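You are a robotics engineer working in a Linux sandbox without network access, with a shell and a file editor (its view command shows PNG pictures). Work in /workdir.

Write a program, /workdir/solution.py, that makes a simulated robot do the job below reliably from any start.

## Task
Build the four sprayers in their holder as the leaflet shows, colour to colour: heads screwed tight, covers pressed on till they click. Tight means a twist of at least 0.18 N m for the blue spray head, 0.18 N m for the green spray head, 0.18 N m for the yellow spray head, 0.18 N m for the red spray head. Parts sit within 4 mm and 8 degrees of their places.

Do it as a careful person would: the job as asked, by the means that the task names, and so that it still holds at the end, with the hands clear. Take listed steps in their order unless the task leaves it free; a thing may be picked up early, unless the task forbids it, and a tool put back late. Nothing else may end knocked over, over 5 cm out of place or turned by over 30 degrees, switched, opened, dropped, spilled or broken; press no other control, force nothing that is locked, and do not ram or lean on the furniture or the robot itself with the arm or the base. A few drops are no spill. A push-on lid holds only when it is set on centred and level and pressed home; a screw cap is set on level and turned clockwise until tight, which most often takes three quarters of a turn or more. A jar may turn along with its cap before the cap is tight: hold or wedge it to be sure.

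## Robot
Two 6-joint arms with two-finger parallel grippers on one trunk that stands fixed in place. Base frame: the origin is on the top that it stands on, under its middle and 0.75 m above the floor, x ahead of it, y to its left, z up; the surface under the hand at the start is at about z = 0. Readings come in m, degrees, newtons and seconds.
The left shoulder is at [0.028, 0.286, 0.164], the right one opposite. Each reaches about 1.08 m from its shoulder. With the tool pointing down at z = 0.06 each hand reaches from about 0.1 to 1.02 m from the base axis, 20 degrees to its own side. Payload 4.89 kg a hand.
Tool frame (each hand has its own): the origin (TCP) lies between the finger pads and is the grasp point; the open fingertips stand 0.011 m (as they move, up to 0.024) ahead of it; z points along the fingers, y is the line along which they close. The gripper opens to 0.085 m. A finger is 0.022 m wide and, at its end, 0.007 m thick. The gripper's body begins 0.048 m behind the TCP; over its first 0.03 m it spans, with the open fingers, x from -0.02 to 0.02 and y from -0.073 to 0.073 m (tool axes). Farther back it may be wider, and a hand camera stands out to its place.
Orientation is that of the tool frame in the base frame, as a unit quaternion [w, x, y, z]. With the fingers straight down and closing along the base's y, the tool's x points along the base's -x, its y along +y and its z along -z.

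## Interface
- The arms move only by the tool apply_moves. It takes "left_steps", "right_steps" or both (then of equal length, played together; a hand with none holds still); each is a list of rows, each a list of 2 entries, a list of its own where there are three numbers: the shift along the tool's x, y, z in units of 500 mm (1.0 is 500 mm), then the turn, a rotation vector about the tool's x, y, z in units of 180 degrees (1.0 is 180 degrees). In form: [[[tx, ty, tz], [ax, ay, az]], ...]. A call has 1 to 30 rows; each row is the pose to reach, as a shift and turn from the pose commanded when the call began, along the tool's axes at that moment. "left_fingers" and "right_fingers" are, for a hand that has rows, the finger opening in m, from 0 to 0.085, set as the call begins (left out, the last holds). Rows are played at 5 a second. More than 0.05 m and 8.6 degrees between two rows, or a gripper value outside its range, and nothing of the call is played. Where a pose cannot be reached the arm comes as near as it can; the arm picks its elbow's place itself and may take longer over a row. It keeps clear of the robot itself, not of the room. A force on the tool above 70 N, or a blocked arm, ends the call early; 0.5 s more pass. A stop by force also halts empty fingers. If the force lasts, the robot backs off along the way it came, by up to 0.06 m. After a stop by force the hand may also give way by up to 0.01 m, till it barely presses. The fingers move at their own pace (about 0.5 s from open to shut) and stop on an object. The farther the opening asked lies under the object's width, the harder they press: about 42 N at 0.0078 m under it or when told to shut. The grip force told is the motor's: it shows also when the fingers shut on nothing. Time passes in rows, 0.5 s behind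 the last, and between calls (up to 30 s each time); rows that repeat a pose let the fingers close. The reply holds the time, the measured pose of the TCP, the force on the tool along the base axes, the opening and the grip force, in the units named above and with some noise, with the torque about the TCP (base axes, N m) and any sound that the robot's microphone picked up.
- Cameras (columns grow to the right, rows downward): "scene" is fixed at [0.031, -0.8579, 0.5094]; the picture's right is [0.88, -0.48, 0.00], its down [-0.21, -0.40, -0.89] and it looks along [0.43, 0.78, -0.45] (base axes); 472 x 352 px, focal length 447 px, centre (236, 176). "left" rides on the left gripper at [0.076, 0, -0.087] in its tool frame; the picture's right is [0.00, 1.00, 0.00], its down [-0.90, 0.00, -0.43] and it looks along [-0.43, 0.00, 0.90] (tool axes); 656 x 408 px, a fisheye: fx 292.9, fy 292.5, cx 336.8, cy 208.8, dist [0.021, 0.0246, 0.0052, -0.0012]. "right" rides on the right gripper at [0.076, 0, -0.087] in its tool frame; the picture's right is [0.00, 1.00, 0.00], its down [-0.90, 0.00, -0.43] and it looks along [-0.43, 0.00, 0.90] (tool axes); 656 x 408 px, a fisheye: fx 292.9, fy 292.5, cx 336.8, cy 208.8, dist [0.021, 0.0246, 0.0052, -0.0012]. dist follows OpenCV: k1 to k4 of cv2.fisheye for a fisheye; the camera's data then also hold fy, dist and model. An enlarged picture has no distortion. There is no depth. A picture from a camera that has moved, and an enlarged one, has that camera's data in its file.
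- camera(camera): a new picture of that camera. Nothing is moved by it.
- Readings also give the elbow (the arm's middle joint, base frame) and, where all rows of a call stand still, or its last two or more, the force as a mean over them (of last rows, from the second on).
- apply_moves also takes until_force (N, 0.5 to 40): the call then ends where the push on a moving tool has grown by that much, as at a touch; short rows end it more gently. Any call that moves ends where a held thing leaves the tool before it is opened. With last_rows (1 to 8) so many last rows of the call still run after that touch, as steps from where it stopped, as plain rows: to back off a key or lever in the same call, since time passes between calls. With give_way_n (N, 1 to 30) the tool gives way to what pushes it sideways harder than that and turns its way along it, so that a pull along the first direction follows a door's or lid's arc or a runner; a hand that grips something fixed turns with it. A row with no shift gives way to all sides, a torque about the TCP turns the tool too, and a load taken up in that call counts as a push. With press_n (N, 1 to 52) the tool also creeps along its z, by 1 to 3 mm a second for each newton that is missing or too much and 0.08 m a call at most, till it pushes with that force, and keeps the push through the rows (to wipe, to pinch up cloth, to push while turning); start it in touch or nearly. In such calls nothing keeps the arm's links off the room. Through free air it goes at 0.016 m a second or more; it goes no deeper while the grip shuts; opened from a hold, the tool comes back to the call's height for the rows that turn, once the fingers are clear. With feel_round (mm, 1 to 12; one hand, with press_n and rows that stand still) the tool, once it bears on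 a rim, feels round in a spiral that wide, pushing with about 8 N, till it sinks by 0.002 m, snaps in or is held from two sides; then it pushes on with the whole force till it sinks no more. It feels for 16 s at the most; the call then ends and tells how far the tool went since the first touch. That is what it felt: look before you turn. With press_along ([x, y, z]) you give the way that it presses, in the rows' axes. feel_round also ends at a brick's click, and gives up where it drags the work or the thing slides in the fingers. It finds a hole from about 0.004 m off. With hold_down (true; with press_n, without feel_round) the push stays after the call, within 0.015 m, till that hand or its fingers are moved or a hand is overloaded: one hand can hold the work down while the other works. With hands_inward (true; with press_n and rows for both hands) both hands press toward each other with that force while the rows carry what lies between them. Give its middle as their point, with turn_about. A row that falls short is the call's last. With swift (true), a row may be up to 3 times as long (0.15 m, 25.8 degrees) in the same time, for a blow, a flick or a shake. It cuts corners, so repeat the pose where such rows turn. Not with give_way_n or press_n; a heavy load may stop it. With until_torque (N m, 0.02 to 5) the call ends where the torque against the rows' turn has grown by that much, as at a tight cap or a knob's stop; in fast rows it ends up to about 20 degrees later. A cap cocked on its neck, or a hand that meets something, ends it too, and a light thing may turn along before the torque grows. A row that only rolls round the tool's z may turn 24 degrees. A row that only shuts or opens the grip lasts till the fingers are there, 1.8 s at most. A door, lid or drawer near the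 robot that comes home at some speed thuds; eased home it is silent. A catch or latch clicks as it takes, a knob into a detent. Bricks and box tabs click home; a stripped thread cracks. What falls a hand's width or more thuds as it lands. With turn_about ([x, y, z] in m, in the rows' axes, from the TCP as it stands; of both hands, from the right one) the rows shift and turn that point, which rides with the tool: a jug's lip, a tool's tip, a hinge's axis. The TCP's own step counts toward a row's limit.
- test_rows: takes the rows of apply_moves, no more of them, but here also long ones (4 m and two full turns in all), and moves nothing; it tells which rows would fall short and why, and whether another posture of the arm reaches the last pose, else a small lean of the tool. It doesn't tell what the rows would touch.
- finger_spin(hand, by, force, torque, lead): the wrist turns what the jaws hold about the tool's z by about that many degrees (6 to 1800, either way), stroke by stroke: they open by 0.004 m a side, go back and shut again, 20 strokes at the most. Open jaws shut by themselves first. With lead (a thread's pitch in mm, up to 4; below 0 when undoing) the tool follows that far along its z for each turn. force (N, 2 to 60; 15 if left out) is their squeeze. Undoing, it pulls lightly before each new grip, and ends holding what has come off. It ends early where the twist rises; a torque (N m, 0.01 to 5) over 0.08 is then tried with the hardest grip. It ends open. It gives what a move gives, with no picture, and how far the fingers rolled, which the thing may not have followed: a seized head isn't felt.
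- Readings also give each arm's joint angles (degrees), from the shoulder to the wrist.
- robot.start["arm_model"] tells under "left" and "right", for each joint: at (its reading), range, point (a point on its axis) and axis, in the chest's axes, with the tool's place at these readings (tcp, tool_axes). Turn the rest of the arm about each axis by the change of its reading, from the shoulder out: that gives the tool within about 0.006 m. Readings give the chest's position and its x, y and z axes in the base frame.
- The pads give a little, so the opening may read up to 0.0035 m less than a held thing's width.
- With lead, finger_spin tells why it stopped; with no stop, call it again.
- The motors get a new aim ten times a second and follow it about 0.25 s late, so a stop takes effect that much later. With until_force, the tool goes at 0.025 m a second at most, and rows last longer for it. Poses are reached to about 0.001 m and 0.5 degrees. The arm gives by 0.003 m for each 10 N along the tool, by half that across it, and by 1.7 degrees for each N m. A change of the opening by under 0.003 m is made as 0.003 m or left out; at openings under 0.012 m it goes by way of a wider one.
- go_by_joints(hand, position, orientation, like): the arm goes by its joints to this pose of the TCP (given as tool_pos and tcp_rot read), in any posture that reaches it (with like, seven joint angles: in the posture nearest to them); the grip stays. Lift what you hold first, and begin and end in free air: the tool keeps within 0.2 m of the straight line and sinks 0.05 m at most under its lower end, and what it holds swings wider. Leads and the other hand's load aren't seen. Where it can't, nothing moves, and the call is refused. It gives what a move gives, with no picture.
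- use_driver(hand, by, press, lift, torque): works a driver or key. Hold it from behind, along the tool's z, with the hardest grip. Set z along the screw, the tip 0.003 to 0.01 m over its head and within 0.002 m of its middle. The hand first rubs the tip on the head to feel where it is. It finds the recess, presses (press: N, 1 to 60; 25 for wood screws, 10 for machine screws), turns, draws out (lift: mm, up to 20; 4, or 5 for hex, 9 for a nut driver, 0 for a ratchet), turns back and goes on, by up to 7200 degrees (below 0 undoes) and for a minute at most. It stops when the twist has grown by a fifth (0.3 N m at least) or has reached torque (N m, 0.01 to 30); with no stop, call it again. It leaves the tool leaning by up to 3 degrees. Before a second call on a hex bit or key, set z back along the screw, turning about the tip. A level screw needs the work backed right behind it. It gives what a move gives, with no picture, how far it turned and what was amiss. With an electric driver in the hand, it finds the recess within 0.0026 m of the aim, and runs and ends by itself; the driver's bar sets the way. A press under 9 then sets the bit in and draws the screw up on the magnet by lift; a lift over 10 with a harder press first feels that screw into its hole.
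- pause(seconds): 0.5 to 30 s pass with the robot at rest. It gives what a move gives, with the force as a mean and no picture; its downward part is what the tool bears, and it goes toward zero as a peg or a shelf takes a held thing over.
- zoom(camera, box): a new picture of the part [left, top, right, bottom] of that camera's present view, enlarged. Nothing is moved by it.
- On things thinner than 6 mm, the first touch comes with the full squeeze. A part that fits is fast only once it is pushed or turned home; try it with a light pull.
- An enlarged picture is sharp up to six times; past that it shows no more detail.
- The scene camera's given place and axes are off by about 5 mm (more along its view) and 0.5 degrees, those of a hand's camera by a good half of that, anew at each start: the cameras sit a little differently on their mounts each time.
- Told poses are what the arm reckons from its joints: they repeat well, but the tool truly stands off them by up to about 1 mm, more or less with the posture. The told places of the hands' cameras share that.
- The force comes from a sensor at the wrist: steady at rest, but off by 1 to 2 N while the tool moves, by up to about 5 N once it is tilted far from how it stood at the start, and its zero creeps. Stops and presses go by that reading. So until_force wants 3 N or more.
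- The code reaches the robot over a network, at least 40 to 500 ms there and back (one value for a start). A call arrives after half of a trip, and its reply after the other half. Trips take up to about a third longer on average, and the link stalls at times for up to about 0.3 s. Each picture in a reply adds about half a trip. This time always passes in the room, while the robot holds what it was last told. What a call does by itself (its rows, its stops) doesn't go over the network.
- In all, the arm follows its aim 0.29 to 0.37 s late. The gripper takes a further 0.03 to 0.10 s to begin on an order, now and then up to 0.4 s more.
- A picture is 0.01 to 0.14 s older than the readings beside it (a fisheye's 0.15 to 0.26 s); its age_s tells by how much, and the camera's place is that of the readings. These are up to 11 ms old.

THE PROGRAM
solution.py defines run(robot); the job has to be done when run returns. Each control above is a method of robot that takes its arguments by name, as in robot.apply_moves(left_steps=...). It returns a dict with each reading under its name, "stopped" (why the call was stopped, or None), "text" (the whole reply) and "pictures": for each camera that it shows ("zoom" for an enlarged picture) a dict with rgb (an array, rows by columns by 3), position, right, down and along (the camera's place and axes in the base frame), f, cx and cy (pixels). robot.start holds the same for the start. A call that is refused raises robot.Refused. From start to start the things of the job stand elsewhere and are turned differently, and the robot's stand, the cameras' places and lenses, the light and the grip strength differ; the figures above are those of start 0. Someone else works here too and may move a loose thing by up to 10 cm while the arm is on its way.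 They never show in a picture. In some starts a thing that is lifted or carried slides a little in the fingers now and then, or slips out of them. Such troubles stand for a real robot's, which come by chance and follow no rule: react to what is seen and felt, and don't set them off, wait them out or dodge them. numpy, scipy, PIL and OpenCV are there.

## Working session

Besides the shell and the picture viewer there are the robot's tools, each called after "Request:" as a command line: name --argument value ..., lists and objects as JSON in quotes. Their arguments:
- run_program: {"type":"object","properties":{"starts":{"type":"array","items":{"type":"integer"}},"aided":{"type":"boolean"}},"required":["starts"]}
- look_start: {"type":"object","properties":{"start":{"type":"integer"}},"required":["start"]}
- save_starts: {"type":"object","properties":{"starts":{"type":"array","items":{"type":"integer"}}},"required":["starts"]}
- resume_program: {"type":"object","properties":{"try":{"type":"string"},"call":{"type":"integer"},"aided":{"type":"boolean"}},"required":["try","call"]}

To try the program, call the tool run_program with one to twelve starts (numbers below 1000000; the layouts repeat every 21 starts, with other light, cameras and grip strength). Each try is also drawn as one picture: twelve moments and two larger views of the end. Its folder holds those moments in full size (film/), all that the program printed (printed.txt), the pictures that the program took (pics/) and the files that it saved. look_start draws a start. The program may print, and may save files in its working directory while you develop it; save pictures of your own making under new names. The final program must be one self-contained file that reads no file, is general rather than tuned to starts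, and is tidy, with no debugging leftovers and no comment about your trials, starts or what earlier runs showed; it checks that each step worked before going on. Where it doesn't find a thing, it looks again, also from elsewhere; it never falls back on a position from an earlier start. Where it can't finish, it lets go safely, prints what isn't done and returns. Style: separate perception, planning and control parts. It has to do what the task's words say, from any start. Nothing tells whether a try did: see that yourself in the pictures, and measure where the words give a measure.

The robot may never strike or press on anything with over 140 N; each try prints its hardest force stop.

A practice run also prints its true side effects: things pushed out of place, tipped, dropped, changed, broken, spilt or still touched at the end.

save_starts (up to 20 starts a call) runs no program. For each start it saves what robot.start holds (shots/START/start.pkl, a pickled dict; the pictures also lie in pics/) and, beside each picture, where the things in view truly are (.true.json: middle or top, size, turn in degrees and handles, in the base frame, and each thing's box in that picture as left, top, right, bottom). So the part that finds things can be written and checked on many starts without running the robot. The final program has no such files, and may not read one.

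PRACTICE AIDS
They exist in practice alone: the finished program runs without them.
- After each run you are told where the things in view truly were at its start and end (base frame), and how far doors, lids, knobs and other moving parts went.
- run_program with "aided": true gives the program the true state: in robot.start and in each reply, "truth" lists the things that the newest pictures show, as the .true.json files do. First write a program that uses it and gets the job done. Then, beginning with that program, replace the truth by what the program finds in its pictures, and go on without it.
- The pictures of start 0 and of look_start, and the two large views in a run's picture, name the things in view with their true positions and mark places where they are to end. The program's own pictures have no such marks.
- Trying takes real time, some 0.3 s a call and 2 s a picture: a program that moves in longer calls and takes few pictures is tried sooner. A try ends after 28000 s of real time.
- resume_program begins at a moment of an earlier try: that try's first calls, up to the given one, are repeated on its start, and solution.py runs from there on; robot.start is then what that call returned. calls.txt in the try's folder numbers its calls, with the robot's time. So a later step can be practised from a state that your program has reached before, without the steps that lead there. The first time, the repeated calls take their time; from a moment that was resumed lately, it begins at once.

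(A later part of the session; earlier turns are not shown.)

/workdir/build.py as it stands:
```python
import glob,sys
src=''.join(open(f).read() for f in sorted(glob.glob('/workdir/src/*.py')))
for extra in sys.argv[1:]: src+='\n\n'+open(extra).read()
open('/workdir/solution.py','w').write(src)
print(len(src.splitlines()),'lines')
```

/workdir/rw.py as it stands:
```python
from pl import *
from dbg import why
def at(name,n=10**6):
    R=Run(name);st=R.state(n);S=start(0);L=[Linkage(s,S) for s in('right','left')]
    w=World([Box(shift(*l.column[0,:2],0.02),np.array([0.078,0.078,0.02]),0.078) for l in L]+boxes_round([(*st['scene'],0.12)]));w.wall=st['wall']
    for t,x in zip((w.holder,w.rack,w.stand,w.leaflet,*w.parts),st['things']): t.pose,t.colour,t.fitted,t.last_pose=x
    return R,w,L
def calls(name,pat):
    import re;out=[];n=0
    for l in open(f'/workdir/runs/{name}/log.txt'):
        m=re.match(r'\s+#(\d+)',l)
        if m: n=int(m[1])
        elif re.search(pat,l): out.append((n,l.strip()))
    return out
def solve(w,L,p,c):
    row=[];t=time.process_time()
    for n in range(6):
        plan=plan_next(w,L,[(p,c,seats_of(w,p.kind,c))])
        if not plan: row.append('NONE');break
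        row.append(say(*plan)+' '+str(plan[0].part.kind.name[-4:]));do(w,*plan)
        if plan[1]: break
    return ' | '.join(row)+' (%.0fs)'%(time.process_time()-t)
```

```bash
cd /workdir && cat src/j_job.py
```

```text
# A stretch of the thread: where it ends, how far below the head the hand aims so as to press on it,
# the longest stroke, the turn for each row, and the twist that ends a stroke.
Stage = namedtuple("Stage", "end preload stroke step torque")


class Screwing:
    """Screws the head in an arm's hand tight, from where it rests on the thread.

    The hand goes gently where the collar meets the gasket. From there on it presses firmly, or the head
    would bind well before the thread ends.
    """

    WINDING = 809            # the length of the thread
    STAGES = (Stage(505, 2.5 * MM, 165, 8, 0.3), Stage(565, 2.5 * MM, 12, 3, 0.3),
              Stage(785, 7.5 * MM, 165, 6, 0.3), Stage(np.inf, 7.5 * MM, 24, 0.8, 0.2))
    HARD_PRELOAD = 11 * MM   # for a head that binds early
    LEAD = 3.5 * MM / 360    # how far the head sinks for each degree
    TIGHT = 0.4              # N m; well over what is asked, since the reading scatters

    def __init__(self, arm, opening):
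        self.arm, self.opening = arm, opening
        self.axis, self.top = shift(*arm.load.pose[:2, 3]), arm.pose[2, 3]
        self.idle, self.turned, self.preload = arm.reading("ft_torque")[2], 0.0, 0.0

    @property
    def twist(self):
        return self.arm.reading("ft_torque")[2] - self.idle

    def round_axis(self, angle, pose):
        return self.axis @ turn(Z, angle) @ inverse(self.axis) @ pose

    def at_height(self, height):
        return shift(z=height - self.arm.aim[2, 3]) @ self.arm.aim

    def press(self, preload):
        self.preload = preload
        target = self.at_height(self.arm.pose[2, 3] - preload)
        if separation(self.arm.aim, target)[0] > 3 * MM:
            self.arm.play(straight(self.arm.aim, target, 3 * MM))

    def ease(self):
        """Takes the push and the twist off the head."""
        unwound = self.round_axis(np.clip(2 * self.twist, 0, 2), self.at_height(self.top - min(self.LEAD * self.turned, HEAD.bears)))
        self.arm.play(straight(self.arm.aim, unwound, 3 * MM))

    def wind(self, angle, step, **options):
        """Turns clockwise. True if the twist ended that early."""
        before = self.at_height(self.arm.pose[2, 3] - self.preload)
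        angles = np.linspace(0, angle, int(np.ceil(angle / step - 1e-6)) + 1)[1:]
        stopped = self.arm.play([shift(z=-self.LEAD * a) @ self.round_axis(-a, before) for a in angles], **options)
        self.turned -= heading(self.arm.aim @ inverse(before))
        return bool(stopped)

    def regrip(self):
        """Lets go, winds the wrist back by half a turn above the head, and takes the head again."""
        self.ease()
        arm, head, low = self.arm, self.arm.load, self.arm.aim
        high, target = shift(z=0.036) @ low, self.round_axis(180, low)
        arm.load = None
        arm.set_fingers(self.opening)
        arm.move([high, *(self.round_axis(angle, high) for angle in np.linspace(0, 180, 24))])
        arm.feel_to(target)
        if separation(arm.pose, target)[0] > 3 * MM:
            raise Trouble(f"the fingers met something on their way to the {head}")
        arm.set_fingers(0)
        arm.load, arm.grip = head, arm.grip._replace(tool=inverse(head.pose) @ arm.aim)

    def holds(self):
        """Tries the head in small steps. True if it takes a tight head's twist."""
        self.press(max(self.preload, self.STAGES[-1].preload))
        for _ in range(5):
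            self.wind(0.6, 0.6)
            if self.twist > self.TIGHT:
                return True
        return False

    def level(self):
        """Presses the head down on the neck, so that it sits level and the thread catches at once."""
        self.arm.feel_to(shift(z=-0.012) @ self.arm.aim, 12, MM)
        self.top = self.arm.pose[2, 3]

    def run(self):
        self.level()
        binds = False
        for _ in range(50):
            stage = next(stage for stage in self.STAGES if self.turned < stage.end - 4)
            room = winding_room(self.arm.linkage, self.arm.joints)
            if room < min(stage.stroke, 25):
                self.regrip()
                continue
            self.press(self.HARD_PRELOAD if binds else stage.preload)
            if self.wind(min(room, stage.stroke, stage.end - self.turned), stage.step, until_torque=stage.torque) and self.holds():
                self.ease()
                if binds or self.turned > self.WINDING - 14:
                    return
                binds = True
        raise Trouble(f"the {self.arm.load} does not get tight")


class Builder:
    """Puts the sprayers together, step by step as the leaflet shows."""

    CLEAR_HEIGHT = 0.175   # above this, nothing that lies or stands about is in the way
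    PATIENCE = 110         # how many times in all a part is taken, tried or looked for
    PARALLAX = 0.6 * MM    # a neck is this much nearer to the hand's camera than it looks

    def __init__(self, cell):
        self.cell, self.world = cell, cell.world
        self.colours = list(COLOURS[::-1])   # the sprayers that can still be finished
        self.doubted = set()                 # the parts that have been looked at afresh because they seemed out of reach
        self.drags = Counter()               # how often each part has been drawn over the table

    def build(self):
        self.cell.survey()
        for _ in range(self.PATIENCE):
            kind = next((kind for kind in STEPS if self.pending(kind)), None)
            if kind is None:
                return
            try:
                self.advance(kind)
            except SETBACKS as trouble:
                print(f"Setback: {trouble}.")
                if not self.recover():
                    raise Trouble("a part cannot be laid down") from None

    def pending(self, kind):
        return [colour for colour in self.colours if not self.world.fitted(kind, colour)]

    def give_up(self, colours, reason):
        print(f"Leaving the {' and the '.join(colours)} sprayer: {reason}.")
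        self.colours = [colour for colour in self.colours if colour not in colours]

    def seats(self, kind, colour):
        seat = self.world.seat(kind, colour)
        return twins(kind, seat @ turn(Z, Screwing.WINDING) if kind is HEAD else seat)

    def advance(self, kind):
        """Fits one more part of a kind, or else does something that makes that possible."""
        cell, world = self.cell, self.world
        for part in world.missing:
            if part.last_pose is not None:
                return cell.search(part)
        parts = [(part, colour) for colour in self.pending(kind) for part in world.parts
                 if part.kind is kind and not part.fitted and (kind is TUBE or part.colour == colour)]
        wanted = [(part, colour, self.seats(kind, colour)) for part, colour in parts if part.pose is not None]
        on_holder = [task for task in wanted if world.on_holder(task[0])]   # the rest would wall these in
        if self.work_on(on_holder) or self.work_on(wanted):
            return None
        if wanted and world.shunned:
            return world.shunned.clear()
        if doubtful := {part for part, _, _ in wanted} - self.doubted:
            self.doubted |= doubtful
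            for part in doubtful:
                part.forget()
            return None
        if wanted:
            return self.give_up(self.pending(kind), f"no hand can get at its {kind.name}")
        cell.search_table([part for part, _ in parts])
        if all(part.pose is None for part, _ in parts):
            self.give_up(self.pending(kind), f"its {kind.name} is nowhere to be seen")

    def work_on(self, tasks):
        """Does the next thing for one of some tasks (part, colour, seats). False if there is no way to."""
        world, linkages = self.world, self.cell.linkages
        if plan := plan_next(world, linkages, tasks):
            self.carry_out(*plan)
            return True
        for part, seats in {part: seats for part, _, seats in tasks}.items():
            if self.drags[part] < 4 and (drag := plan_drag(world, linkages, part, seats)):
                self.drag(drag)
                return True
            if transfer := plan_clearing(world, linkages, part, seats):
                self.carry_out(transfer, None)
                return True
        return False

    def carry_out(self, transfer, colour):
        """Takes a part and fits it onto the sprayer of a colour, or else lays it down."""
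        arm, place = self.cell.arm_of(transfer.linkage), transfer.part.pose
        try:
            self.pick(arm, transfer)
            place = transfer.goal
            self.mount(arm, transfer, colour) if colour else self.set_down(arm, transfer)
        except Trouble as trouble:
            if not isinstance(trouble, Mishap):
                self.world.shunned.append((arm.linkage, place @ transfer.grip.tool))
            raise

    def pick(self, arm, transfer):
        """Takes a part as planned, looking again on the way."""
        cell, part, grip = self.cell, transfer.part, transfer.grip
        pose, end = part.pose @ grip.tool, transfer.goal @ grip.tool
        above, then = shift(*way_out(part, pose)) @ pose, [pose, shift(z=0.08) @ end, end]
        cell.make_room(arm, [above, *then])
        afar = cell.space(arm, (part,)).reach(above, pose[:3, 3] - 0.16 * pose[:3, 2] - above[:3, 3], hand_with(transfer.opening), 0.012)
        if afar[2, 3] > above[2, 3] + 0.04 and above[2, 3] < self.CLEAR_HEIGHT:
            cell.travel(arm, afar, transfer.opening, then)
            self.check_on(arm, part, 58)
            pose = part.pose @ grip.tool
            arm.line(shift(*way_out(part, pose)) @ pose)
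        else:
            cell.travel(arm, above, transfer.opening, then)
        self.check_on(arm, part, 50)
        pose, way = part.pose @ grip.tool, way_out(part, part.pose @ grip.tool)
        if cell.space(arm, (part,)).along(run_of(pose, way), hand_with(transfer.opening), -FAR) < -0.5 * MM:
            raise Trouble(f"the way to the {part} is no longer free")
        arm.line(shift(*way) @ pose)
        arm.feel_to(pose, 5)
        if separation(arm.pose, pose)[0] > 2.5 * MM:
            part.forget()
            raise Trouble(f"the fingers met something on their way to the {part}")
        arm.set_fingers(0)
        if not arm.pinches(grip.width):
            part.forget()
            arm.set_fingers(transfer.opening)
            raise Trouble(f"the fingers did not close on the {part} as they should")
        arm.load, arm.grip, arm.way_back = part, grip, transfer._replace(goal=part.pose, release=transfer.opening)
        cell.rise(arm, clearing_height(self.world, part))

    def drag(self, drag):
        """Draws a part over the table with the shut fingertips, and leaves it to be looked for."""
        cell, part, arm = self.cell, drag.part, self.cell.arm_of(drag.linkage)
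        start = shift(*part.centre) @ drag.tool
        self.drags[part] += 1
        self.world.shunned.append((arm.linkage, start))
        cell.travel(arm, shift(z=0.05) @ start, 0.0, [start, shift(*drag.way) @ start])
        self.check_on(arm, part, 58)
        start = shift(*part.centre) @ drag.tool
        arm.hop(shift(z=0.012) @ start)
        try:
            if arm.feel_to(shift(z=max(4 * MM - underside(start, arm.hand), -0.02)) @ start, 3, 1.5 * MM):
                arm.play([shift(z=-1.5 * MM) @ arm.aim])
            arm.feel_to(shift(*drag.way) @ arm.aim, 15)
            part.pose = shift(*(arm.pose - start)[:2, 3]) @ part.pose
            cell.rise(arm, self.CLEAR_HEIGHT, without=(part,))
        finally:
            part.forget()

    def check_on(self, arm, part, field):
        """Makes sure that a part and its neighbours still are where they were seen."""
        before = part.pose
        self.world.review([self.cell.look(arm, part.centre, field)], part.centre, 0.13)
        if part.pose is None:
            raise Trouble(f"the {part} does not show where it was seen")
        if separation(part.pose, before)[1] > 90:
            raise Mishap(f"the {part} lies the other way round")

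    def look_at_load(self, arm):
        """Corrects how the part in the hand is held. False if it does not show as it should."""
        part, tool = arm.load, arm.pose
        part.pose = tool @ inverse(arm.grip.tool)
        pose = fit_in_hand(part, tool, self.cell.look(arm, part.corners, 34))
        if pose is not None:
            part.pose, arm.grip = pose, arm.grip._replace(tool=inverse(pose) @ tool)
        return pose is not None

    def let_go(self, arm, pose, opening):
        """Leaves the part in the hand at a pose, and draws the hand up."""
        part, arm.load = arm.load, None
        part.pose = pose
        arm.set_fingers(opening)
        self.cell.rise(arm, max(self.CLEAR_HEIGHT, part.corners[:, 2].max() + 0.035), without=(part,))

    def set_down(self, arm, transfer):
        """Lays the part in the hand on a free spot."""
        part = arm.load
        self.cell.travel(arm, shift(z=LIFT) @ transfer.goal @ arm.grip.tool, then=[transfer.goal @ arm.grip.tool])
        sure = self.look_at_load(arm)
        pose = transfer.goal @ arm.grip.tool
        if sure:
            arm.hop(shift(z=0.025) @ pose)
            arm.feel_to(shift(z=6 * MM) @ pose, 3)
        if not sure or arm.pose[2, 3] - pose[2, 3] < 8 * MM:
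            arm.feel_to(shift(z=-6 * MM) @ pose, 3, 2 * MM)
        sure &= abs(arm.pose[2, 3] - pose[2, 3]) < 5 * MM
        self.let_go(arm, transfer.goal, transfer.release)
        if not sure:
            part.forget()

    def aim(self, arm, goal, colour):
        """Looks at the part in the hand and at what it goes onto. Returns its seat as those pictures have it."""
        cell, part, kind = self.cell, arm.load, arm.load.kind
        above = shift(z=kind.rise) @ goal @ arm.grip.tool
        aside = shift(*-0.07 * unit(above[:3, 0] * [1, 1, 0]) + 0.02 * Z) @ above
        way = np.array([above, between(above, aside, 0.5), aside])
        if kind in (BOTTLE, TUBE) or cell.space(arm, alone=True).along(way, arm.hand) < 5 * MM:
            aside = above
        cell.travel(arm, aside, then=[goal @ arm.grip.tool])
        if not self.look_at_load(arm):
            raise Mishap(f"the {part} is not held as it was taken")
        if kind not in (HEAD, COVER):
            return goal
        base = self.world.fitted(TUBE if kind is HEAD else HEAD, colour)
        view = cell.look(arm, carry(base.pose, marked_point(base.kind)), 30)
        if self.world.refit(base, [view], ON_SEAT, (4, 2, 1)) is False and kind is HEAD:
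            base.forget()
            raise Trouble(f"the {base} is not in its place")
        if kind is COVER:
            return nearest_twin(COVER, self.world.seat(COVER, colour), goal)
        return shift(*base.pose[:2, 3] - goal[:2, 3] + self.PARALLAX * above[:2, 0]) @ goal

    def lower(self, arm, seat, rings):
        """Lowers the part in the hand onto its seat, trying round it where it catches. True if it got there."""
        part, kind, short = arm.load, arm.load.kind, arm.grip.short
        slack = 7 * MM if kind is COVER else min(np.interp(0.65, (0, 1), (kind.bears, kind.entry)), 0.025)
        for offset in probes(kind, arm.aim, rings):
            poses = [pose @ arm.grip.tool for pose in way_in(kind, seat, offset, short or -8 * MM)]
            arm.hop(poses[0])
            if not arm.feel(poses[1:]) and not short:
                break
            if part.pose[2, 3] - seat[2, 3] < short + slack and (kind is not COVER or self.click(arm)):
                return True
        arm.line(shift(z=seat[2, 3] + kind.rise - part.pose[2, 3]) @ arm.aim)
        return False

    def click(self, arm):
        """Presses the cover in the hand down. True if it clicks."""
        for force in 26, 34:
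            arm.feel_to(shift(z=-0.025) @ arm.aim, force, MM)
            if "snap" in self.cell.link.sounds or "click" in self.cell.link.sounds:
                return True
        return False

    def mount(self, arm, transfer, colour):
        """Fits the part in the hand onto the sprayer of a colour, and checks that it is there."""
        part, kind = arm.load, arm.load.kind
        self.cell.link.sounds = ""
        for rings in 1, 2:
            seat = self.aim(arm, transfer.goal, colour)
            if self.lower(arm, seat, rings):
                break
        else:
            if kind is RING:
                self.world.fitted(BOTTLE, colour).forget()
            raise Trouble(f"the {part} does not go onto its seat")
        part.fitted, part.colour = True, colour
        if kind is HEAD:
            seat = self.screw(arm, seat, transfer.release)
        self.let_go(arm, seat, transfer.release)
        seen = self.world.refit(part, [self.cell.look(arm, part.corners)], ON_SEAT, (4, 2, 1), 20)
        if not kind.bears:
            distance, part.pose = misfit(kind, part.pose, seat)[0], seat
            if not seen or distance > 4 * MM:
                part.forget()
                raise Trouble(f"the {part} does not show on its seat")

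    def screw(self, arm, start, opening):
        """Screws the head in the hand tight and returns its pose. One that is on its thread is never lifted again."""
        head, screwing = arm.load, Screwing(arm, opening)
        try:
            screwing.run()
        except Trouble as trouble:
            self.give_up([head.colour], trouble)
            arm.load, head.fitted = head, False
        if screwing.turned > Screwing.WINDING + 10:
            print(f"The thread of the {head} has caught late, so it faces askew.")
        return start @ turn(Z, -screwing.turned)

    def recover(self, height=CLEAR_HEIGHT + 0.03):
        """Brings both hands, empty, up into free air. True if that worked."""
        cell = self.cell
        for arm in cell.arms:
            for attempt in range(4):
                try:
                    cell.rise(arm, height)
                    if arm.load:
                        release = attempt < 2 and plan_release(self.world, cell.linkages, arm.linkage, arm.load, arm.grip)
                        self.set_down(arm, release or arm.way_back)
                    break
                except SETBACKS as trouble:
                    print(f"While clearing the {arm.side} hand: {trouble}.")
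        return not any(arm.load for arm in cell.arms)


def run(robot):
    builder = Builder(Cell(robot))
    try:
        builder.build()
    except SETBACKS as trouble:
        print(f"Stopped: {trouble}.")
    builder.recover(0.32)
    undone = [f"{colour} {kind.name}" for kind in STEPS for colour in COLOURS if not builder.world.fitted(kind, colour)]
    print("Not fitted: " + ", ".join(undone) + "." if undone else "All four sprayers are built.")
```

```bash
cd /workdir && cat src/i_cell.py src/h_control.py
```

```text
class Cell:
    """Both arms at their table: moves them clear of everything, and keeps the world up to date."""

    # Where the right hand looks from for a view of the whole table: x, y, heading and lean.
    SURVEY = ((0.44, -0.08, 90, 0), (0.45, -0.32, 0, 0), (0.38, -0.24, -90, -8), (0.36, -0.27, -155, -12))
    TURNED_AWAY = -40   # an arm that is turned farther out than this swings its shoulder over the table to come back

    def __init__(self, robot):
        self.link = Link(robot)
        self.arms = [Arm(self.link, side) for side in ("right", "left")]
        self.linkages = [arm.linkage for arm in self.arms]
        feet = [Box(shift(*linkage.column[0, :2], 0.02), np.array([0.078, 0.078, 0.02]), 0.078) for linkage in self.linkages]
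        self.world = World(feet + boxes_round([(*robot.start["pictures"]["scene"]["position"], 0.12)]))
        left = self.arms[1].spheres
        self.world.wall = max(self.world.wall, (left[:, 1] + left[:, 3]).max())
        self.unseen = [block((0.2, 2), (-0.33, 0.33), (0, 0.16))]

    def arm_of(self, linkage):
        return self.arms[self.linkages.index(linkage)]

    def other(self, arm):
        return self.arms[arm is self.arms[0]]

    def space(self, arm, without=(), alone=False):
        """Where an arm can be; alone, as if the other one were out of its way."""
        other = self.other(arm)
        boxes = boxes_round(other.linkage.column, COLUMN_PAD) + boxes_round([] if alone else other.spheres, ARM_PAD)
        return Space(arm.linkage, scenery(self.world, (arm.load, *without)) + self.unseen + boxes)

    def make_room(self, arm, poses):
        """Takes the other arm out of the way of an arm that is to go to some poses. The arm backs off for that if it has to."""
        other = self.other(arm)

        def clear():
            return self.retire(other, elbow_room(other.linkage, arm.linkage, [arm.joints, *arm.linkage.solve(poses)]))

        if clear() < -0.23:
            self.retire(arm, lambda joints: -abs(joints[0]) / 100)
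            clear()

    def retire(self, arm, merit):
        """Takes an arm to the resting posture with the most merit, unless it is well enough where it is. Returns its merit."""
        now = merit(arm.joints)
        if now < 0.07:
            space = self.space(arm)
            rests = np.concatenate([space.rests(arm.hand, roll) for roll in {0, np.clip(arm.joints[5], -90, 90)}])
            merits = np.array([merit(rest) for rest in rests])
            for k in np.argsort(np.abs(rests - arm.joints).max(1) / 1500 - merits)[:10]:
                if merits[k] > now + 0.01 and (route := space.route(arm.joints, rests[k], arm.hand)):
                    arm.move(tool_path(arm.linkage, route))
                    return merits[k]
        return now

    def travel(self, arm, pose, fingers=None, then=()):
        """Takes the tool to a pose through free air; then lists poses that it will go to afterwards."""
        joints = arm.linkage.solve(pose)
        if not np.isfinite(joints[0]):
            raise Trouble(f"the {arm.side} arm cannot reach that far")
        self.make_room(arm, [pose, *then])
        hand = arm.hand if fingers is None else hand_with(fingers)
        space = self.space(arm)
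        route = space.gaps(joints[None], hand)[0] > -2 * MM and space.route(arm.joints, joints, hand, low=bool(arm.load))
        if not route:
            raise Trouble(f"the {arm.side} arm finds no free way")
        arm.move(tool_path(arm.linkage, route), fingers)

    def visit(self, arm, pose):
        """Takes the empty hand to a place to look from, if it can get there. True if it did."""
        if self.space(arm, alone=True).along(pose[None], arm.hand) < 0.01:
            return False
        try:
            self.travel(arm, pose)
        except Trouble:
            return False
        return True

    def rise(self, arm, height, without=()):
        """Draws the hand straight up until all of it and its load is above a height, or as far as there is room."""
        needed = height - underside(arm.aim, arm.hand)
        if needed > 2 * MM:
            with suppress(Shortfall):
                arm.line(self.space(arm, without).reach(arm.aim, needed * Z, hand_with(arm.opening)))

    def look(self, arm, points, field=40):
        picture = self.link.call("zoom", camera=arm.side, box=arm.zoom_box(points, field))["pictures"]["zoom"]
        return View(picture, arm.lens, np.concatenate([[*each.linkage.column, *each.spheres] for each in self.arms]))

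    def sweep(self, arm, offset=np.eye(4)):
        """Views of an arm's half of the table."""
        sign, views = arm.linkage.mirror[1], []
        for x, y, yaw, lean in self.SURVEY:
            pose = pointing_down(x, y * sign, 0.42, yaw * sign) @ turn(Y, lean) @ offset
            if self.visit(arm, pose):
                views += [self.look(arm, carry(arm.pose, (0.02, side, 0.45)), 58) for side in (-0.27, 0.27)]
        return views

    def look_across(self, arm):
        """Views of what stands where the other arm's shoulder swings."""
        sign = arm.linkage.mirror[1]
        poses = [pointing_down(x, y * sign, 0.42, 120 * sign) for x, y in ((0.3, 0.05), (0.4, 0.12), (0.45, 0))]
        return [self.look(arm, (0.2, 0.33 * sign, 0.06), 66) for pose in poses if self.visit(arm, pose)]

    def learn_camera(self, arm):
        """Looks round with one hand and learns its camera from the holder. Returns the views and the holder's pose in them."""
        world, views = self.world, self.sweep(arm)
        if not views:
            raise Trouble(f"the {arm.side} hand cannot get over the table")
        arm.lens.table = table_colour(views)
        for offset in shift(), shift(0.04, 0.04, 0.05), shift(-0.04, -0.04, -0.04):
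            if world.holder.pose is None:
                views += self.sweep(arm, offset) if offset[:3, 3].any() else []
                world.holder.pose = spot_holder(views)
        if world.holder.pose is None:
            raise Trouble("the holder is nowhere to be seen")
        calibrate(arm.lens, views, world.holder.pose)
        world.find_wall(views)
        middle = carry(world.holder.pose, (-0.05, 0, 0.23))
        for yaw in -90, 90:
            if self.visit(arm, pointing_down(*middle, yaw * arm.linkage.mirror[1]) @ shift(-0.04)):
                views.append(self.look(arm, carry(world.holder.pose, (-0.05, -0.03, 0.04)), 66))
        pose, borne_out = calibrate(arm.lens, views, world.holder.pose)
        if borne_out < 0.4:
            raise Trouble("the holder does not look as it should")
        return views, pose

    def survey(self):
        """Finds the holder, learns the cameras from it, and finds everything else."""
        world = self.world
        for arm in self.arms:
            arm.line(shift(z=max(0.45 - arm.pose[2, 3], 0)) @ arm.pose)
        first, second = sorted(self.arms, key=lambda arm: arm.joints[0] < self.TURNED_AWAY)
        seen, world.holder.pose = self.learn_camera(first)
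        if second.joints[0] < self.TURNED_AWAY:
            seen += self.look_across(first)
            world.take_stock(seen)
            self.unseen = []
        views, pose = self.learn_camera(second)
        world.holder.pose = between(world.holder.pose, pose, 0.5)
        world.take_stock(seen + views)
        self.unseen = []
        self.search_table([thing for thing in world.missing if thing.last_pose is None])

    def search(self, part):
        """Looks for a part that has gone missing: round where it last was, then over the whole table."""
        world, point, views, eyes = self.world, part.centre * [1, 1, 0] + (0.1 if part.kind is TUBE else 0.04) * Z, [], []
        for _ in range(7):
            linkage, pose = plan_vantage(world, self.linkages, point, eyes)
            if linkage is None or len(views) == 4:
                break
            eyes.append((pose @ Arm.CAMERA)[:3, 3])
            if self.visit(self.arm_of(linkage), pose):
                views.append(self.look(self.arm_of(linkage), point, 62))
            if len(views) > 1:
                world.find_on_seat(part, views)
                world.review(views, point, 0.2)
                world.detect(views, [part, *world.missing])
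                world.find_on_post(part, views)
            if part.pose is not None:
                return
        self.search_table([part], views)
        part.last_pose = None

    def search_table(self, things, views=()):
        """Looks over the whole table, from more than one place, until some things are found."""
        world, views = self.world, list(views)
        for offset, arm in itertools.product((shift(0.03, -0.05, 0.04), shift(-0.05, 0.05, -0.03)), self.arms):
            if any(thing.pose is None for thing in things):
                views += self.sweep(arm, offset)
                world.review(views, world.holder.centre, 2)
                world.detect(views, [*things, *world.missing])


# ======================================================================
# Control
# ======================================================================

class Trouble(Exception):
    """A step did not go as planned."""


class Mishap(Trouble):
    """Trouble that came by chance and says nothing against the plan."""


class Shortfall(Trouble):
    """An arm has stopped short of its aim without having met anything."""


SETBACKS = (Trouble, ValueError, ArithmeticError)   # pictures that show too little can leave a sum without an answer


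class Link:
    """The robot, with its latest readings."""

    def __init__(self, robot):
        self.robot, self.readings = robot, dict(robot.start)
        self.sounds = ""

    def call(self, control, **arguments):
        try:
            reply = getattr(self.robot, control)(**arguments)
        except self.robot.Refused as refusal:
            raise Trouble(f"{control} was refused: {refusal}") from None
        self.readings.update(reply)
        self.sounds += str(reply.get("heard", ""))
        return reply


class Arm:
    """Moves one arm through given tool poses and takes pictures with its camera."""

    CAMERA = shift(0.076, 0, -0.087) @ turn(Y, -25.5) @ turn(Z, 90)
    FOCAL, MIDDLE, SIZE = 293, np.array([336, 208]), np.array([656, 408])
    SHUT = 1.2 * MM   # fingers that are open no wider than this hold nothing

    def __init__(self, link, side):
        self.link, self.side = link, side
        self.linkage, self.lens = Linkage(side, link.readings), Lens()
        self.load = None   # the part in the fingers
        self.grip = None   # how it is held
        self.way_back = None   # the transfer that puts it back where it was
        self.aim = self.pose   # the pose last commanded; the measured one scatters round it

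    def reading(self, name):
        return np.array(self.link.readings[f"{self.side}_{name}"], float)

    @property
    def pose(self):
        pose = shift(*self.reading("tool_pos"))
        pose[:3, :3] = Rotation.from_quat(np.roll(self.reading("tcp_rot"), -1)).as_matrix()
        return pose

    @property
    def joints(self):
        return np.delete(self.reading("joint angles"), 2)

    @property
    def opening(self):
        return float(np.clip(self.reading("gripper_width"), 0, 0.085))

    @property
    def hand(self):
        if self.load is None:
            return hand_with(self.opening)
        return hand_with(self.opening, self.load.kind, inverse(self.grip.tool))

    def pinches(self, width):
        """Whether the fingers press on something of about this width."""
        return self.reading("grasp_force") > 10 and max(width - 5.5 * MM, self.SHUT) < self.opening < width + 3.5 * MM

    @property
    def spheres(self):
        return self.linkage.all_spheres(self.joints, round(self.opening, 3))

    def play(self, poses, fingers=None, **options):
        """Goes through the poses, one a row, and tells why the robot stopped early, or None."""
        poses = list(poses)
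        while poses:
            steps = []
            while poses and len(steps) < 30 and separation(self.aim, poses[0])[1] < 170:
                end = squared(poses.pop(0))
                steps.append(inverse(self.aim) @ end)
            arguments = {f"{self.side}_steps": [[(s[:3, 3] / 0.5).tolist(), (rotation_vector(s) / 180).tolist()] for s in steps]}
            if fingers is not None:
                arguments[f"{self.side}_fingers"] = float(fingers)
            stopped = self.link.call("apply_moves", **arguments, **options)["stopped"]
            self.aim = self.pose if stopped else end
            self._follow_load()
            if stopped:
                return stopped
        return None

    def _follow_load(self):
        part = self.load
        if part is None:
            return
        part.pose = self.aim @ inverse(self.grip.tool)
        if not self.pinches(self.grip.width):
            self.grip = self.grip._replace(width=self.opening)
            if self.opening <= self.SHUT:
                self.load = None
                part.forget()
            raise Mishap(f"the {part} has slipped")

    def move(self, poses, fingers=None):
        """Goes through the poses in free air."""
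        stopped = self.play(poses, fingers)
        distance, angle = separation(self.pose, poses[-1])
        self.aim = between(self.aim, self.pose, 0.3 if distance < 3 * MM and angle < 1.5 else 1)
        if stopped:
            raise Trouble(f"the {self.side} arm was stopped: {stopped}")
        if distance > 0.012 or angle > 4:
            raise Shortfall(f"the {self.side} arm fell short")

    def line(self, target):
        self.move(straight(self.aim, target, 0.035))

    def hop(self, target):
        """Goes to a pose nearby: first up, then across, then down."""
        height = max(self.aim[2, 3], target[2, 3])
        corners = [self.aim, *(shift(z=height - pose[2, 3]) @ pose for pose in (self.aim, target)), target]
        self.move([pose for a, b in zip(corners, corners[1:]) for pose in straight(a, b, 0.035)])

    def feel(self, poses, force=4):
        """Goes slowly down through the poses. True if something was touched on the way."""
        touched = bool(self.play(poses, until_force=force))
        if touched:
            nearest = min(poses, key=lambda pose: separation(pose, self.pose)[0])
            self.aim = shift(z=self.pose[2, 3] - nearest[2, 3]) @ nearest
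            self._follow_load()
        elif separation(self.pose, self.aim)[0] > 6 * MM and self.load is None:
            self.aim = self.pose
            raise Shortfall(f"the {self.side} arm fell short")
        return touched

    def feel_to(self, target, force=4, step=4.5 * MM):
        return self.feel(straight(self.aim, target, step), force)

    def set_fingers(self, opening):
        self.play([self.aim], opening)
        for _ in range(3):
            if abs(self.opening - opening) > 3 * MM and (opening > self.opening or self.reading("grasp_force") < 20):
                self.play([self.aim] * 2, opening)

    def pixels(self, points):
        """Roughly where points show in the camera's picture."""
        local = carry(inverse(self.pose @ self.CAMERA), np.reshape(points, (-1, 3)))
        return self.MIDDLE + self.FOCAL * np.arctan2(np.hypot(*local.T[:2]), local[:, 2])[:, None] * unit(local[:, :2])

    def zoom_box(self, points, field):
        """The box of the camera's picture that shows some points and at least a field of view."""
        pixels = np.clip(self.pixels(points), 0, self.SIZE)
        width = np.clip(np.ptp(pixels, axis=0).max() + 30, self.FOCAL * np.radians(field), 380)
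        half = width / 2 * self.SIZE / self.SIZE[0]
        middle = np.clip((pixels.min(0) + pixels.max(0)) / 2, half + 1, self.SIZE - half - 1)
        return [*(middle - half).tolist(), *(middle + half).tolist()]
```

```bash
cd /workdir && for i in $(seq 56); do pgrep -f "sim.py 0.3" >/dev/null || break; sleep 10; done; tail -9 tmp/sim600.txt
```

```text
== (9, 609, 0.3) drops 2 picks 24 rows 1753 left 0 cpu 59
== (10, 610, 0.3) drops 5 picks 28 rows 2135 left 0 cpu 64
== (11, 611, 0.3) drops 6 picks 30 rows 2166 left 0 cpu 66
== (12, 612, 0.3) drops 6 picks 37 rows 2902 left 0 cpu 104
== (13, 613, 0.3) drops 2 picks 25 rows 2024 left 0 cpu 64
== (14, 614, 0.3) drops 9 picks 33 rows 2562 left 0 cpu 111
== (15, 615, 0.3) drops 7 picks 36 rows 2849 left 0 cpu 179
== (16, 616, 0.3) drops 5 picks 33 rows 2702 left 0 cpu 151
== (17, 617, 0.3) drops 5 picks 30 rows 2242 left 0 cpu 53
```

```bash
cd /workdir && sleep 30; tail -2 tmp/sim600.txt; pkill -f "sim.py 0.3"; python build.py exp/debug.py; df -h /workdir | tail -1
```

```text
   GIVE UP no hand can get at its neck ring [313. -75.  30.] rel [ 55. -32.  30.] tilt 83 tmp/snap_18_618_13.pkl
== (19, 619, 0.3) drops 7 picks 31 rows 2292 left 0 cpu 65
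2712 lines
/dev/vda        252G  7.9G   74G  10% /
```

```bash
cd /workdir && tail -5 tmp/sim600.txt; sed -n 1,140p src/c_models.py
```

```text
== (17, 617, 0.3) drops 5 picks 30 rows 2242 left 0 cpu 53
== (18, 618, 0.3) drops 4 picks 27 rows 2148 left 0 cpu 304
   GIVE UP no hand can get at its bottle [ 583. -370.   73.] rel [351. 237.  73.] tilt 0 tmp/snap_18_618_6.pkl
   GIVE UP no hand can get at its neck ring [313. -75.  30.] rel [ 55. -32.  30.] tilt 83 tmp/snap_18_618_13.pkl
== (19, 619, 0.3) drops 7 picks 31 rows 2292 left 0 cpu 65


def upright_round(tone, *profile, hole=None, at=(0, 0)):
    return Solid(spindle(*profile, at=at), tone, hole=hole and spindle(*hole), corner=99)


# A place at which the fingers can close on a part: the middle between the two contacts (mm, in the
# part's axes), the closing axis, the width there (mm), how far past that middle the fingertips may
# go (mm, best first), a cost that ranks it among the part's other pinches, how far the fingers may
# lean, and how far short of the seat they stop (mm), so that the part slides the rest of the way.
Pinch = namedtuple("Pinch", "point axis width depths cost tilt short", defaults=(180, 0))


@dataclass(eq=False)
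class Kind:
    """A kind of thing. A part's origin is the middle of its foot, and z is up when it is fitted."""
    name: str
    shape: Shape
    tones: tuple = (OWN,)     # the tones by which it is seen
    period: float = 360       # it looks the same after this turn about z
    rests: tuple = (-Z,)      # directions that can point down when it lies about, the handiest first
    props: tuple = ()         # those that can when it is propped up on something
    pinches: tuple = ()       # the pinches by which it can be fitted
    spares: tuple = ()        # those that are only good for moving it about
    seat: float = 0.0         # height of its origin above the table once it is fitted
    bears: float = 0.0        # how far above its seat it comes to rest before it is turned or pressed
    entry: float = 0.0        # how far above its seat it catches if it is off centre
    play: float = 0.0         # it goes on from at least one point of a grid this fine
    rise: float = 0.06        # how far above its seat it is clear of everything that it enters
    slant: float = 60         # how far the tool may lean when it is fitted


POCKET_PITCH = 109.6 * MM
STRIPS = Kind("colour strips", Shape(*(Solid(slab((-30, 30), (-37, -27.7), (38.7, 39)) + (k - 1.5) * POCKET_PITCH * X, colour)
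                                       for k, colour in enumerate(COLOURS))), tones=COLOURS)
HOLDER = Kind("holder", Shape(
    Solid(slab((-213, 213), (-39, 39), (0, 38.7)), GREY), Solid(slab((-233, 233), (-12, 12), (0, 9)), GREY),
    *STRIPS.shape.solids), tones=COLOURS)
RACK = Kind("tube rack", Shape(
    Solid(slab((-129, 129), (-24, 24), (0, 8)), GREY),
    *(upright_round(GREY, (8.5, 8), (8.5, 58), at=(68.3 * (k - 1.5), 0)) for k in range(4)), spacing=3 * MM),
    tones=(GREY,), period=180)
STAND = Kind("head stand", Shape(
    Solid(slab((-129, 129), (-39.3, 39.3), (0, 8)), GREY),
    *(Solid(rounded(27, 47, 13, (8, 24)) + 68.3 * (k - 1.5) * MM * X, CLEAR, corner=13) for k in range(4)), spacing=3 * MM),
    tones=(GREY,), period=180)

# The leaflet leans back from the middle of its foot. Its dark print and its blank paper are given as
# lines on the sheet: from and to across it, and the height, in mm.
LEAFLET_LEAN = turn(Y, 30)
LEAFLET = Kind("leaflet", Shape(Solid(carry(LEAFLET_LEAN, slab((0, 3), (-208, 208), (0, 302))), WHITE), spacing=0.05))
LEAFLET_INK = ((-195, 195, 283), (-195, 195, 291), (-190, -115, 204), (12, 88, 70), (12, 88, 62), (112, 192, 62))
LEAFLET_PAPER = ((-190, 190, 232), (-190, 190, 150), (-190, -115, 178), (12, 190, 110), (112, 192, 82), (12, 190, 30))

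BOTTLE = Kind("bottle", Shape(
    Solid(rounded(56.2, 44.2, 13, (47, 96)), OWN, sleeve=True, corner=13),
    Solid(rounded(56, 44, 13, (0, 110)), CLEAR, corner=13),
    Solid(rounded(44, 38, 15, (110, 118)), CLEAR, corner=15),
    upright_round(CLEAR, (13.7, 118), (13.7, 146))),
    period=180, rests=(-Z, -Y, -X), props=tuple(unit(slope * Z - side) for slope in (-0.4, -1.2) for side in (Y, X)),
    seat=0.006, entry=0.033, play=2.5 * MM,
    pinches=(Pinch((0, 0, 92), Y, 44, (9, 2), 0), Pinch((0, 0, 92), X, 56, (9, 2), 0.6),
             Pinch((0, 0, 132), Y, 27, (9,), 3), Pinch((0, 0, 132), X, 27, (9,), 3),
             Pinch((0, 0, 132), unit(X + Y), 27, (9,), 3), Pinch((0, 0, 132), unit(X - Y), 27, (9,), 3)),
    spares=(Pinch((0, 0, 45), Y, 44, (9,), 2), Pinch((0, 0, 45), X, 56, (9,), 2)))
RING = Kind("neck ring", Shape(upright_round(OWN, (20.7, 0), (20.7, 11), hole=((14.65, 0), (14.65, 11)))),
            period=0, rests=(-Z, -X), seat=0.122, entry=0.03, play=1.2 * MM,
            pinches=(Pinch((0, 0, 5.5), Y, 41.4, (2.5, 0), 0), Pinch((0, 0, 5.5), Y, 41.4, (-2,), 1.4, tilt=20)))
TUBE = Kind("dip tube", Shape(
    upright_round(WHITE, (2.4, 0), (2.4, 126)),
    upright_round(WHITE, (2.4, 126), (8, 136.5)),
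    upright_round(BLACK, (12.7, 136.5), (12.7, 139)),
    upright_round(WHITE, (6, 139), (6, 151))),
    tones=(BLACK,), period=0, rests=(-Z, unit(-X - 0.075 * Z)), seat=0.016, entry=0.136, play=7 * MM, rise=0.16,
    pinches=(Pinch((0, 0, 146), Y, 12, (3.5,), 0, tilt=20), Pinch((0, 0, 108), Y, 4.8, (6, 2.5, 0), 1, short=50),
             Pinch((0, 0, 80), Y, 4.8, (6, 2.5, 0), 2.5, short=78)),
    spares=(Pinch((0, 0, 50), Y, 4.8, (4, 2), 3), Pinch((0, 0, 20), Y, 4.8, (4, 2), 3.5)))
HEAD = Kind("spray head", Shape(
    upright_round(OWN, (17.5, 0), (17.5, 18.8), (17.1, 22.2)),
    upright_round(OWN, (12.25, 22.2), (12.25, 33.6)),
    Solid(np.r_[slab((-22.7, 31.1), (-10.75, 10.75), (33.6, 33.7)), slab((-27.6, 35.9), (-12, 12), (46.4, 46.5))], OWN),
    Solid(slab((26.3, 34.4), (-6, 6), (20, 33.6)), WHITE),
    Solid(np.r_[slab((26.3, 34.4), (-6, 6), (20, 20.1)), slab((39, 43), (-6.75, 6.75), (4, 4.1))], WHITE),
    Solid(slab((-15.5, 23.65), (-7.85, 7.85), (46.5, 57.3), 0.8), WHITE),
    Solid(slab((36, 50.4), (-7.85, 7.85), (35, 50.2), 0.8), WHITE)),
    rests=(-Z, unit(-X - 0.22 * Z), unit(Y + 0.18 * Z), unit(-Y + 0.18 * Z), unit(X - 0.24 * Z), Z),
    seat=0.134, bears=5.5 * MM, entry=0.0195, play=1.2 * MM, slant=5,
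    pinches=(Pinch((0, 0, 40), Y, 24, (7, 4), 0),),
    spares=(Pinch((25, 0, 41), Y, 24, (5,), 1.5), Pinch((-17, 0, 41), Y, 24, (5,), 1.5), Pinch((0, 0, 10), Y, 35, (6,), 1.5),
            Pinch((11.4, 0, 44), X, 78, (8, 5, 2), 3), Pinch((0, 0, 28.6), Z, 57.3, (12, 7), 3)))
COVER = Kind("pump cover", Shape(Solid(slab((-30.4, 30.4), (-13.1, 13.1), (0, 15.5), 1.2), OWN)),
             period=180, rests=(-Z, -Y, -X, Z), seat=0.181, bears=1.3 * MM, entry=0.01, play=2 * MM, rise=0.05, slant=20,
             pinches=(Pinch((0, 0, 8), Y, 26.2, (5, 2), 0),),
             spares=(Pinch((0, 0, 8), X, 60.8, (5, 2), 2), *(Pinch((x, 0, 8), Y, 26.2, (5, 2), 1.5) for x in (-20, 20))))
HOLLOW = np.array([19.6, 7.9]) * MM   # half the length and width of the opening in a cover's underside
STEPS = (BOTTLE, RING, TUBE, HEAD, COVER)


@dataclass(eq=False)
class Thing:
    kind: Kind
    colour: str = ""
    pose: np.ndarray = None   # None while its place is not known
    fitted: bool = False
    last_pose: np.ndarray = None

    def forget(self):
        self.last_pose, self.pose, self.fitted = self.pose, None, False

    def __str__(self):
        return f"{self.colour} {self.kind.name}".strip()

    @property
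    def tones(self):
        return tuple(self.colour if tone == OWN else tone for tone in self.kind.tones)

    @property
    def corners(self):
        return carry(self.pose, self.kind.shape.corners)

    @property
    def centre(self):
        return carry(self.last_pose if self.pose is None else self.pose, self.kind.shape.centre)


def resting(shape, down, yaw=0.0, level=0.0):
    """The pose of a shape that lies with the given direction down, its centre above the origin."""
    axis = np.cross(down, -Z)
    pose = turn(Z, yaw) @ turn(unit(axis) if axis.any() else X, angle_between(down, -Z))
    centre = carry(pose, shape.centre)
    return shift(-centre[0], -centre[1], level - carry(pose, shape.corners)[:, 2].min()) @ pose


def balls(start, end, count, radius):
    """A row of spheres (x, y, z, radius) from start to end."""
    centres = np.linspace(start, end, count, axis=-2)
    return np.concatenate([centres, np.full((*centres.shape[:-1], 1), radius)], -1)


def finger_joint(opening):
```

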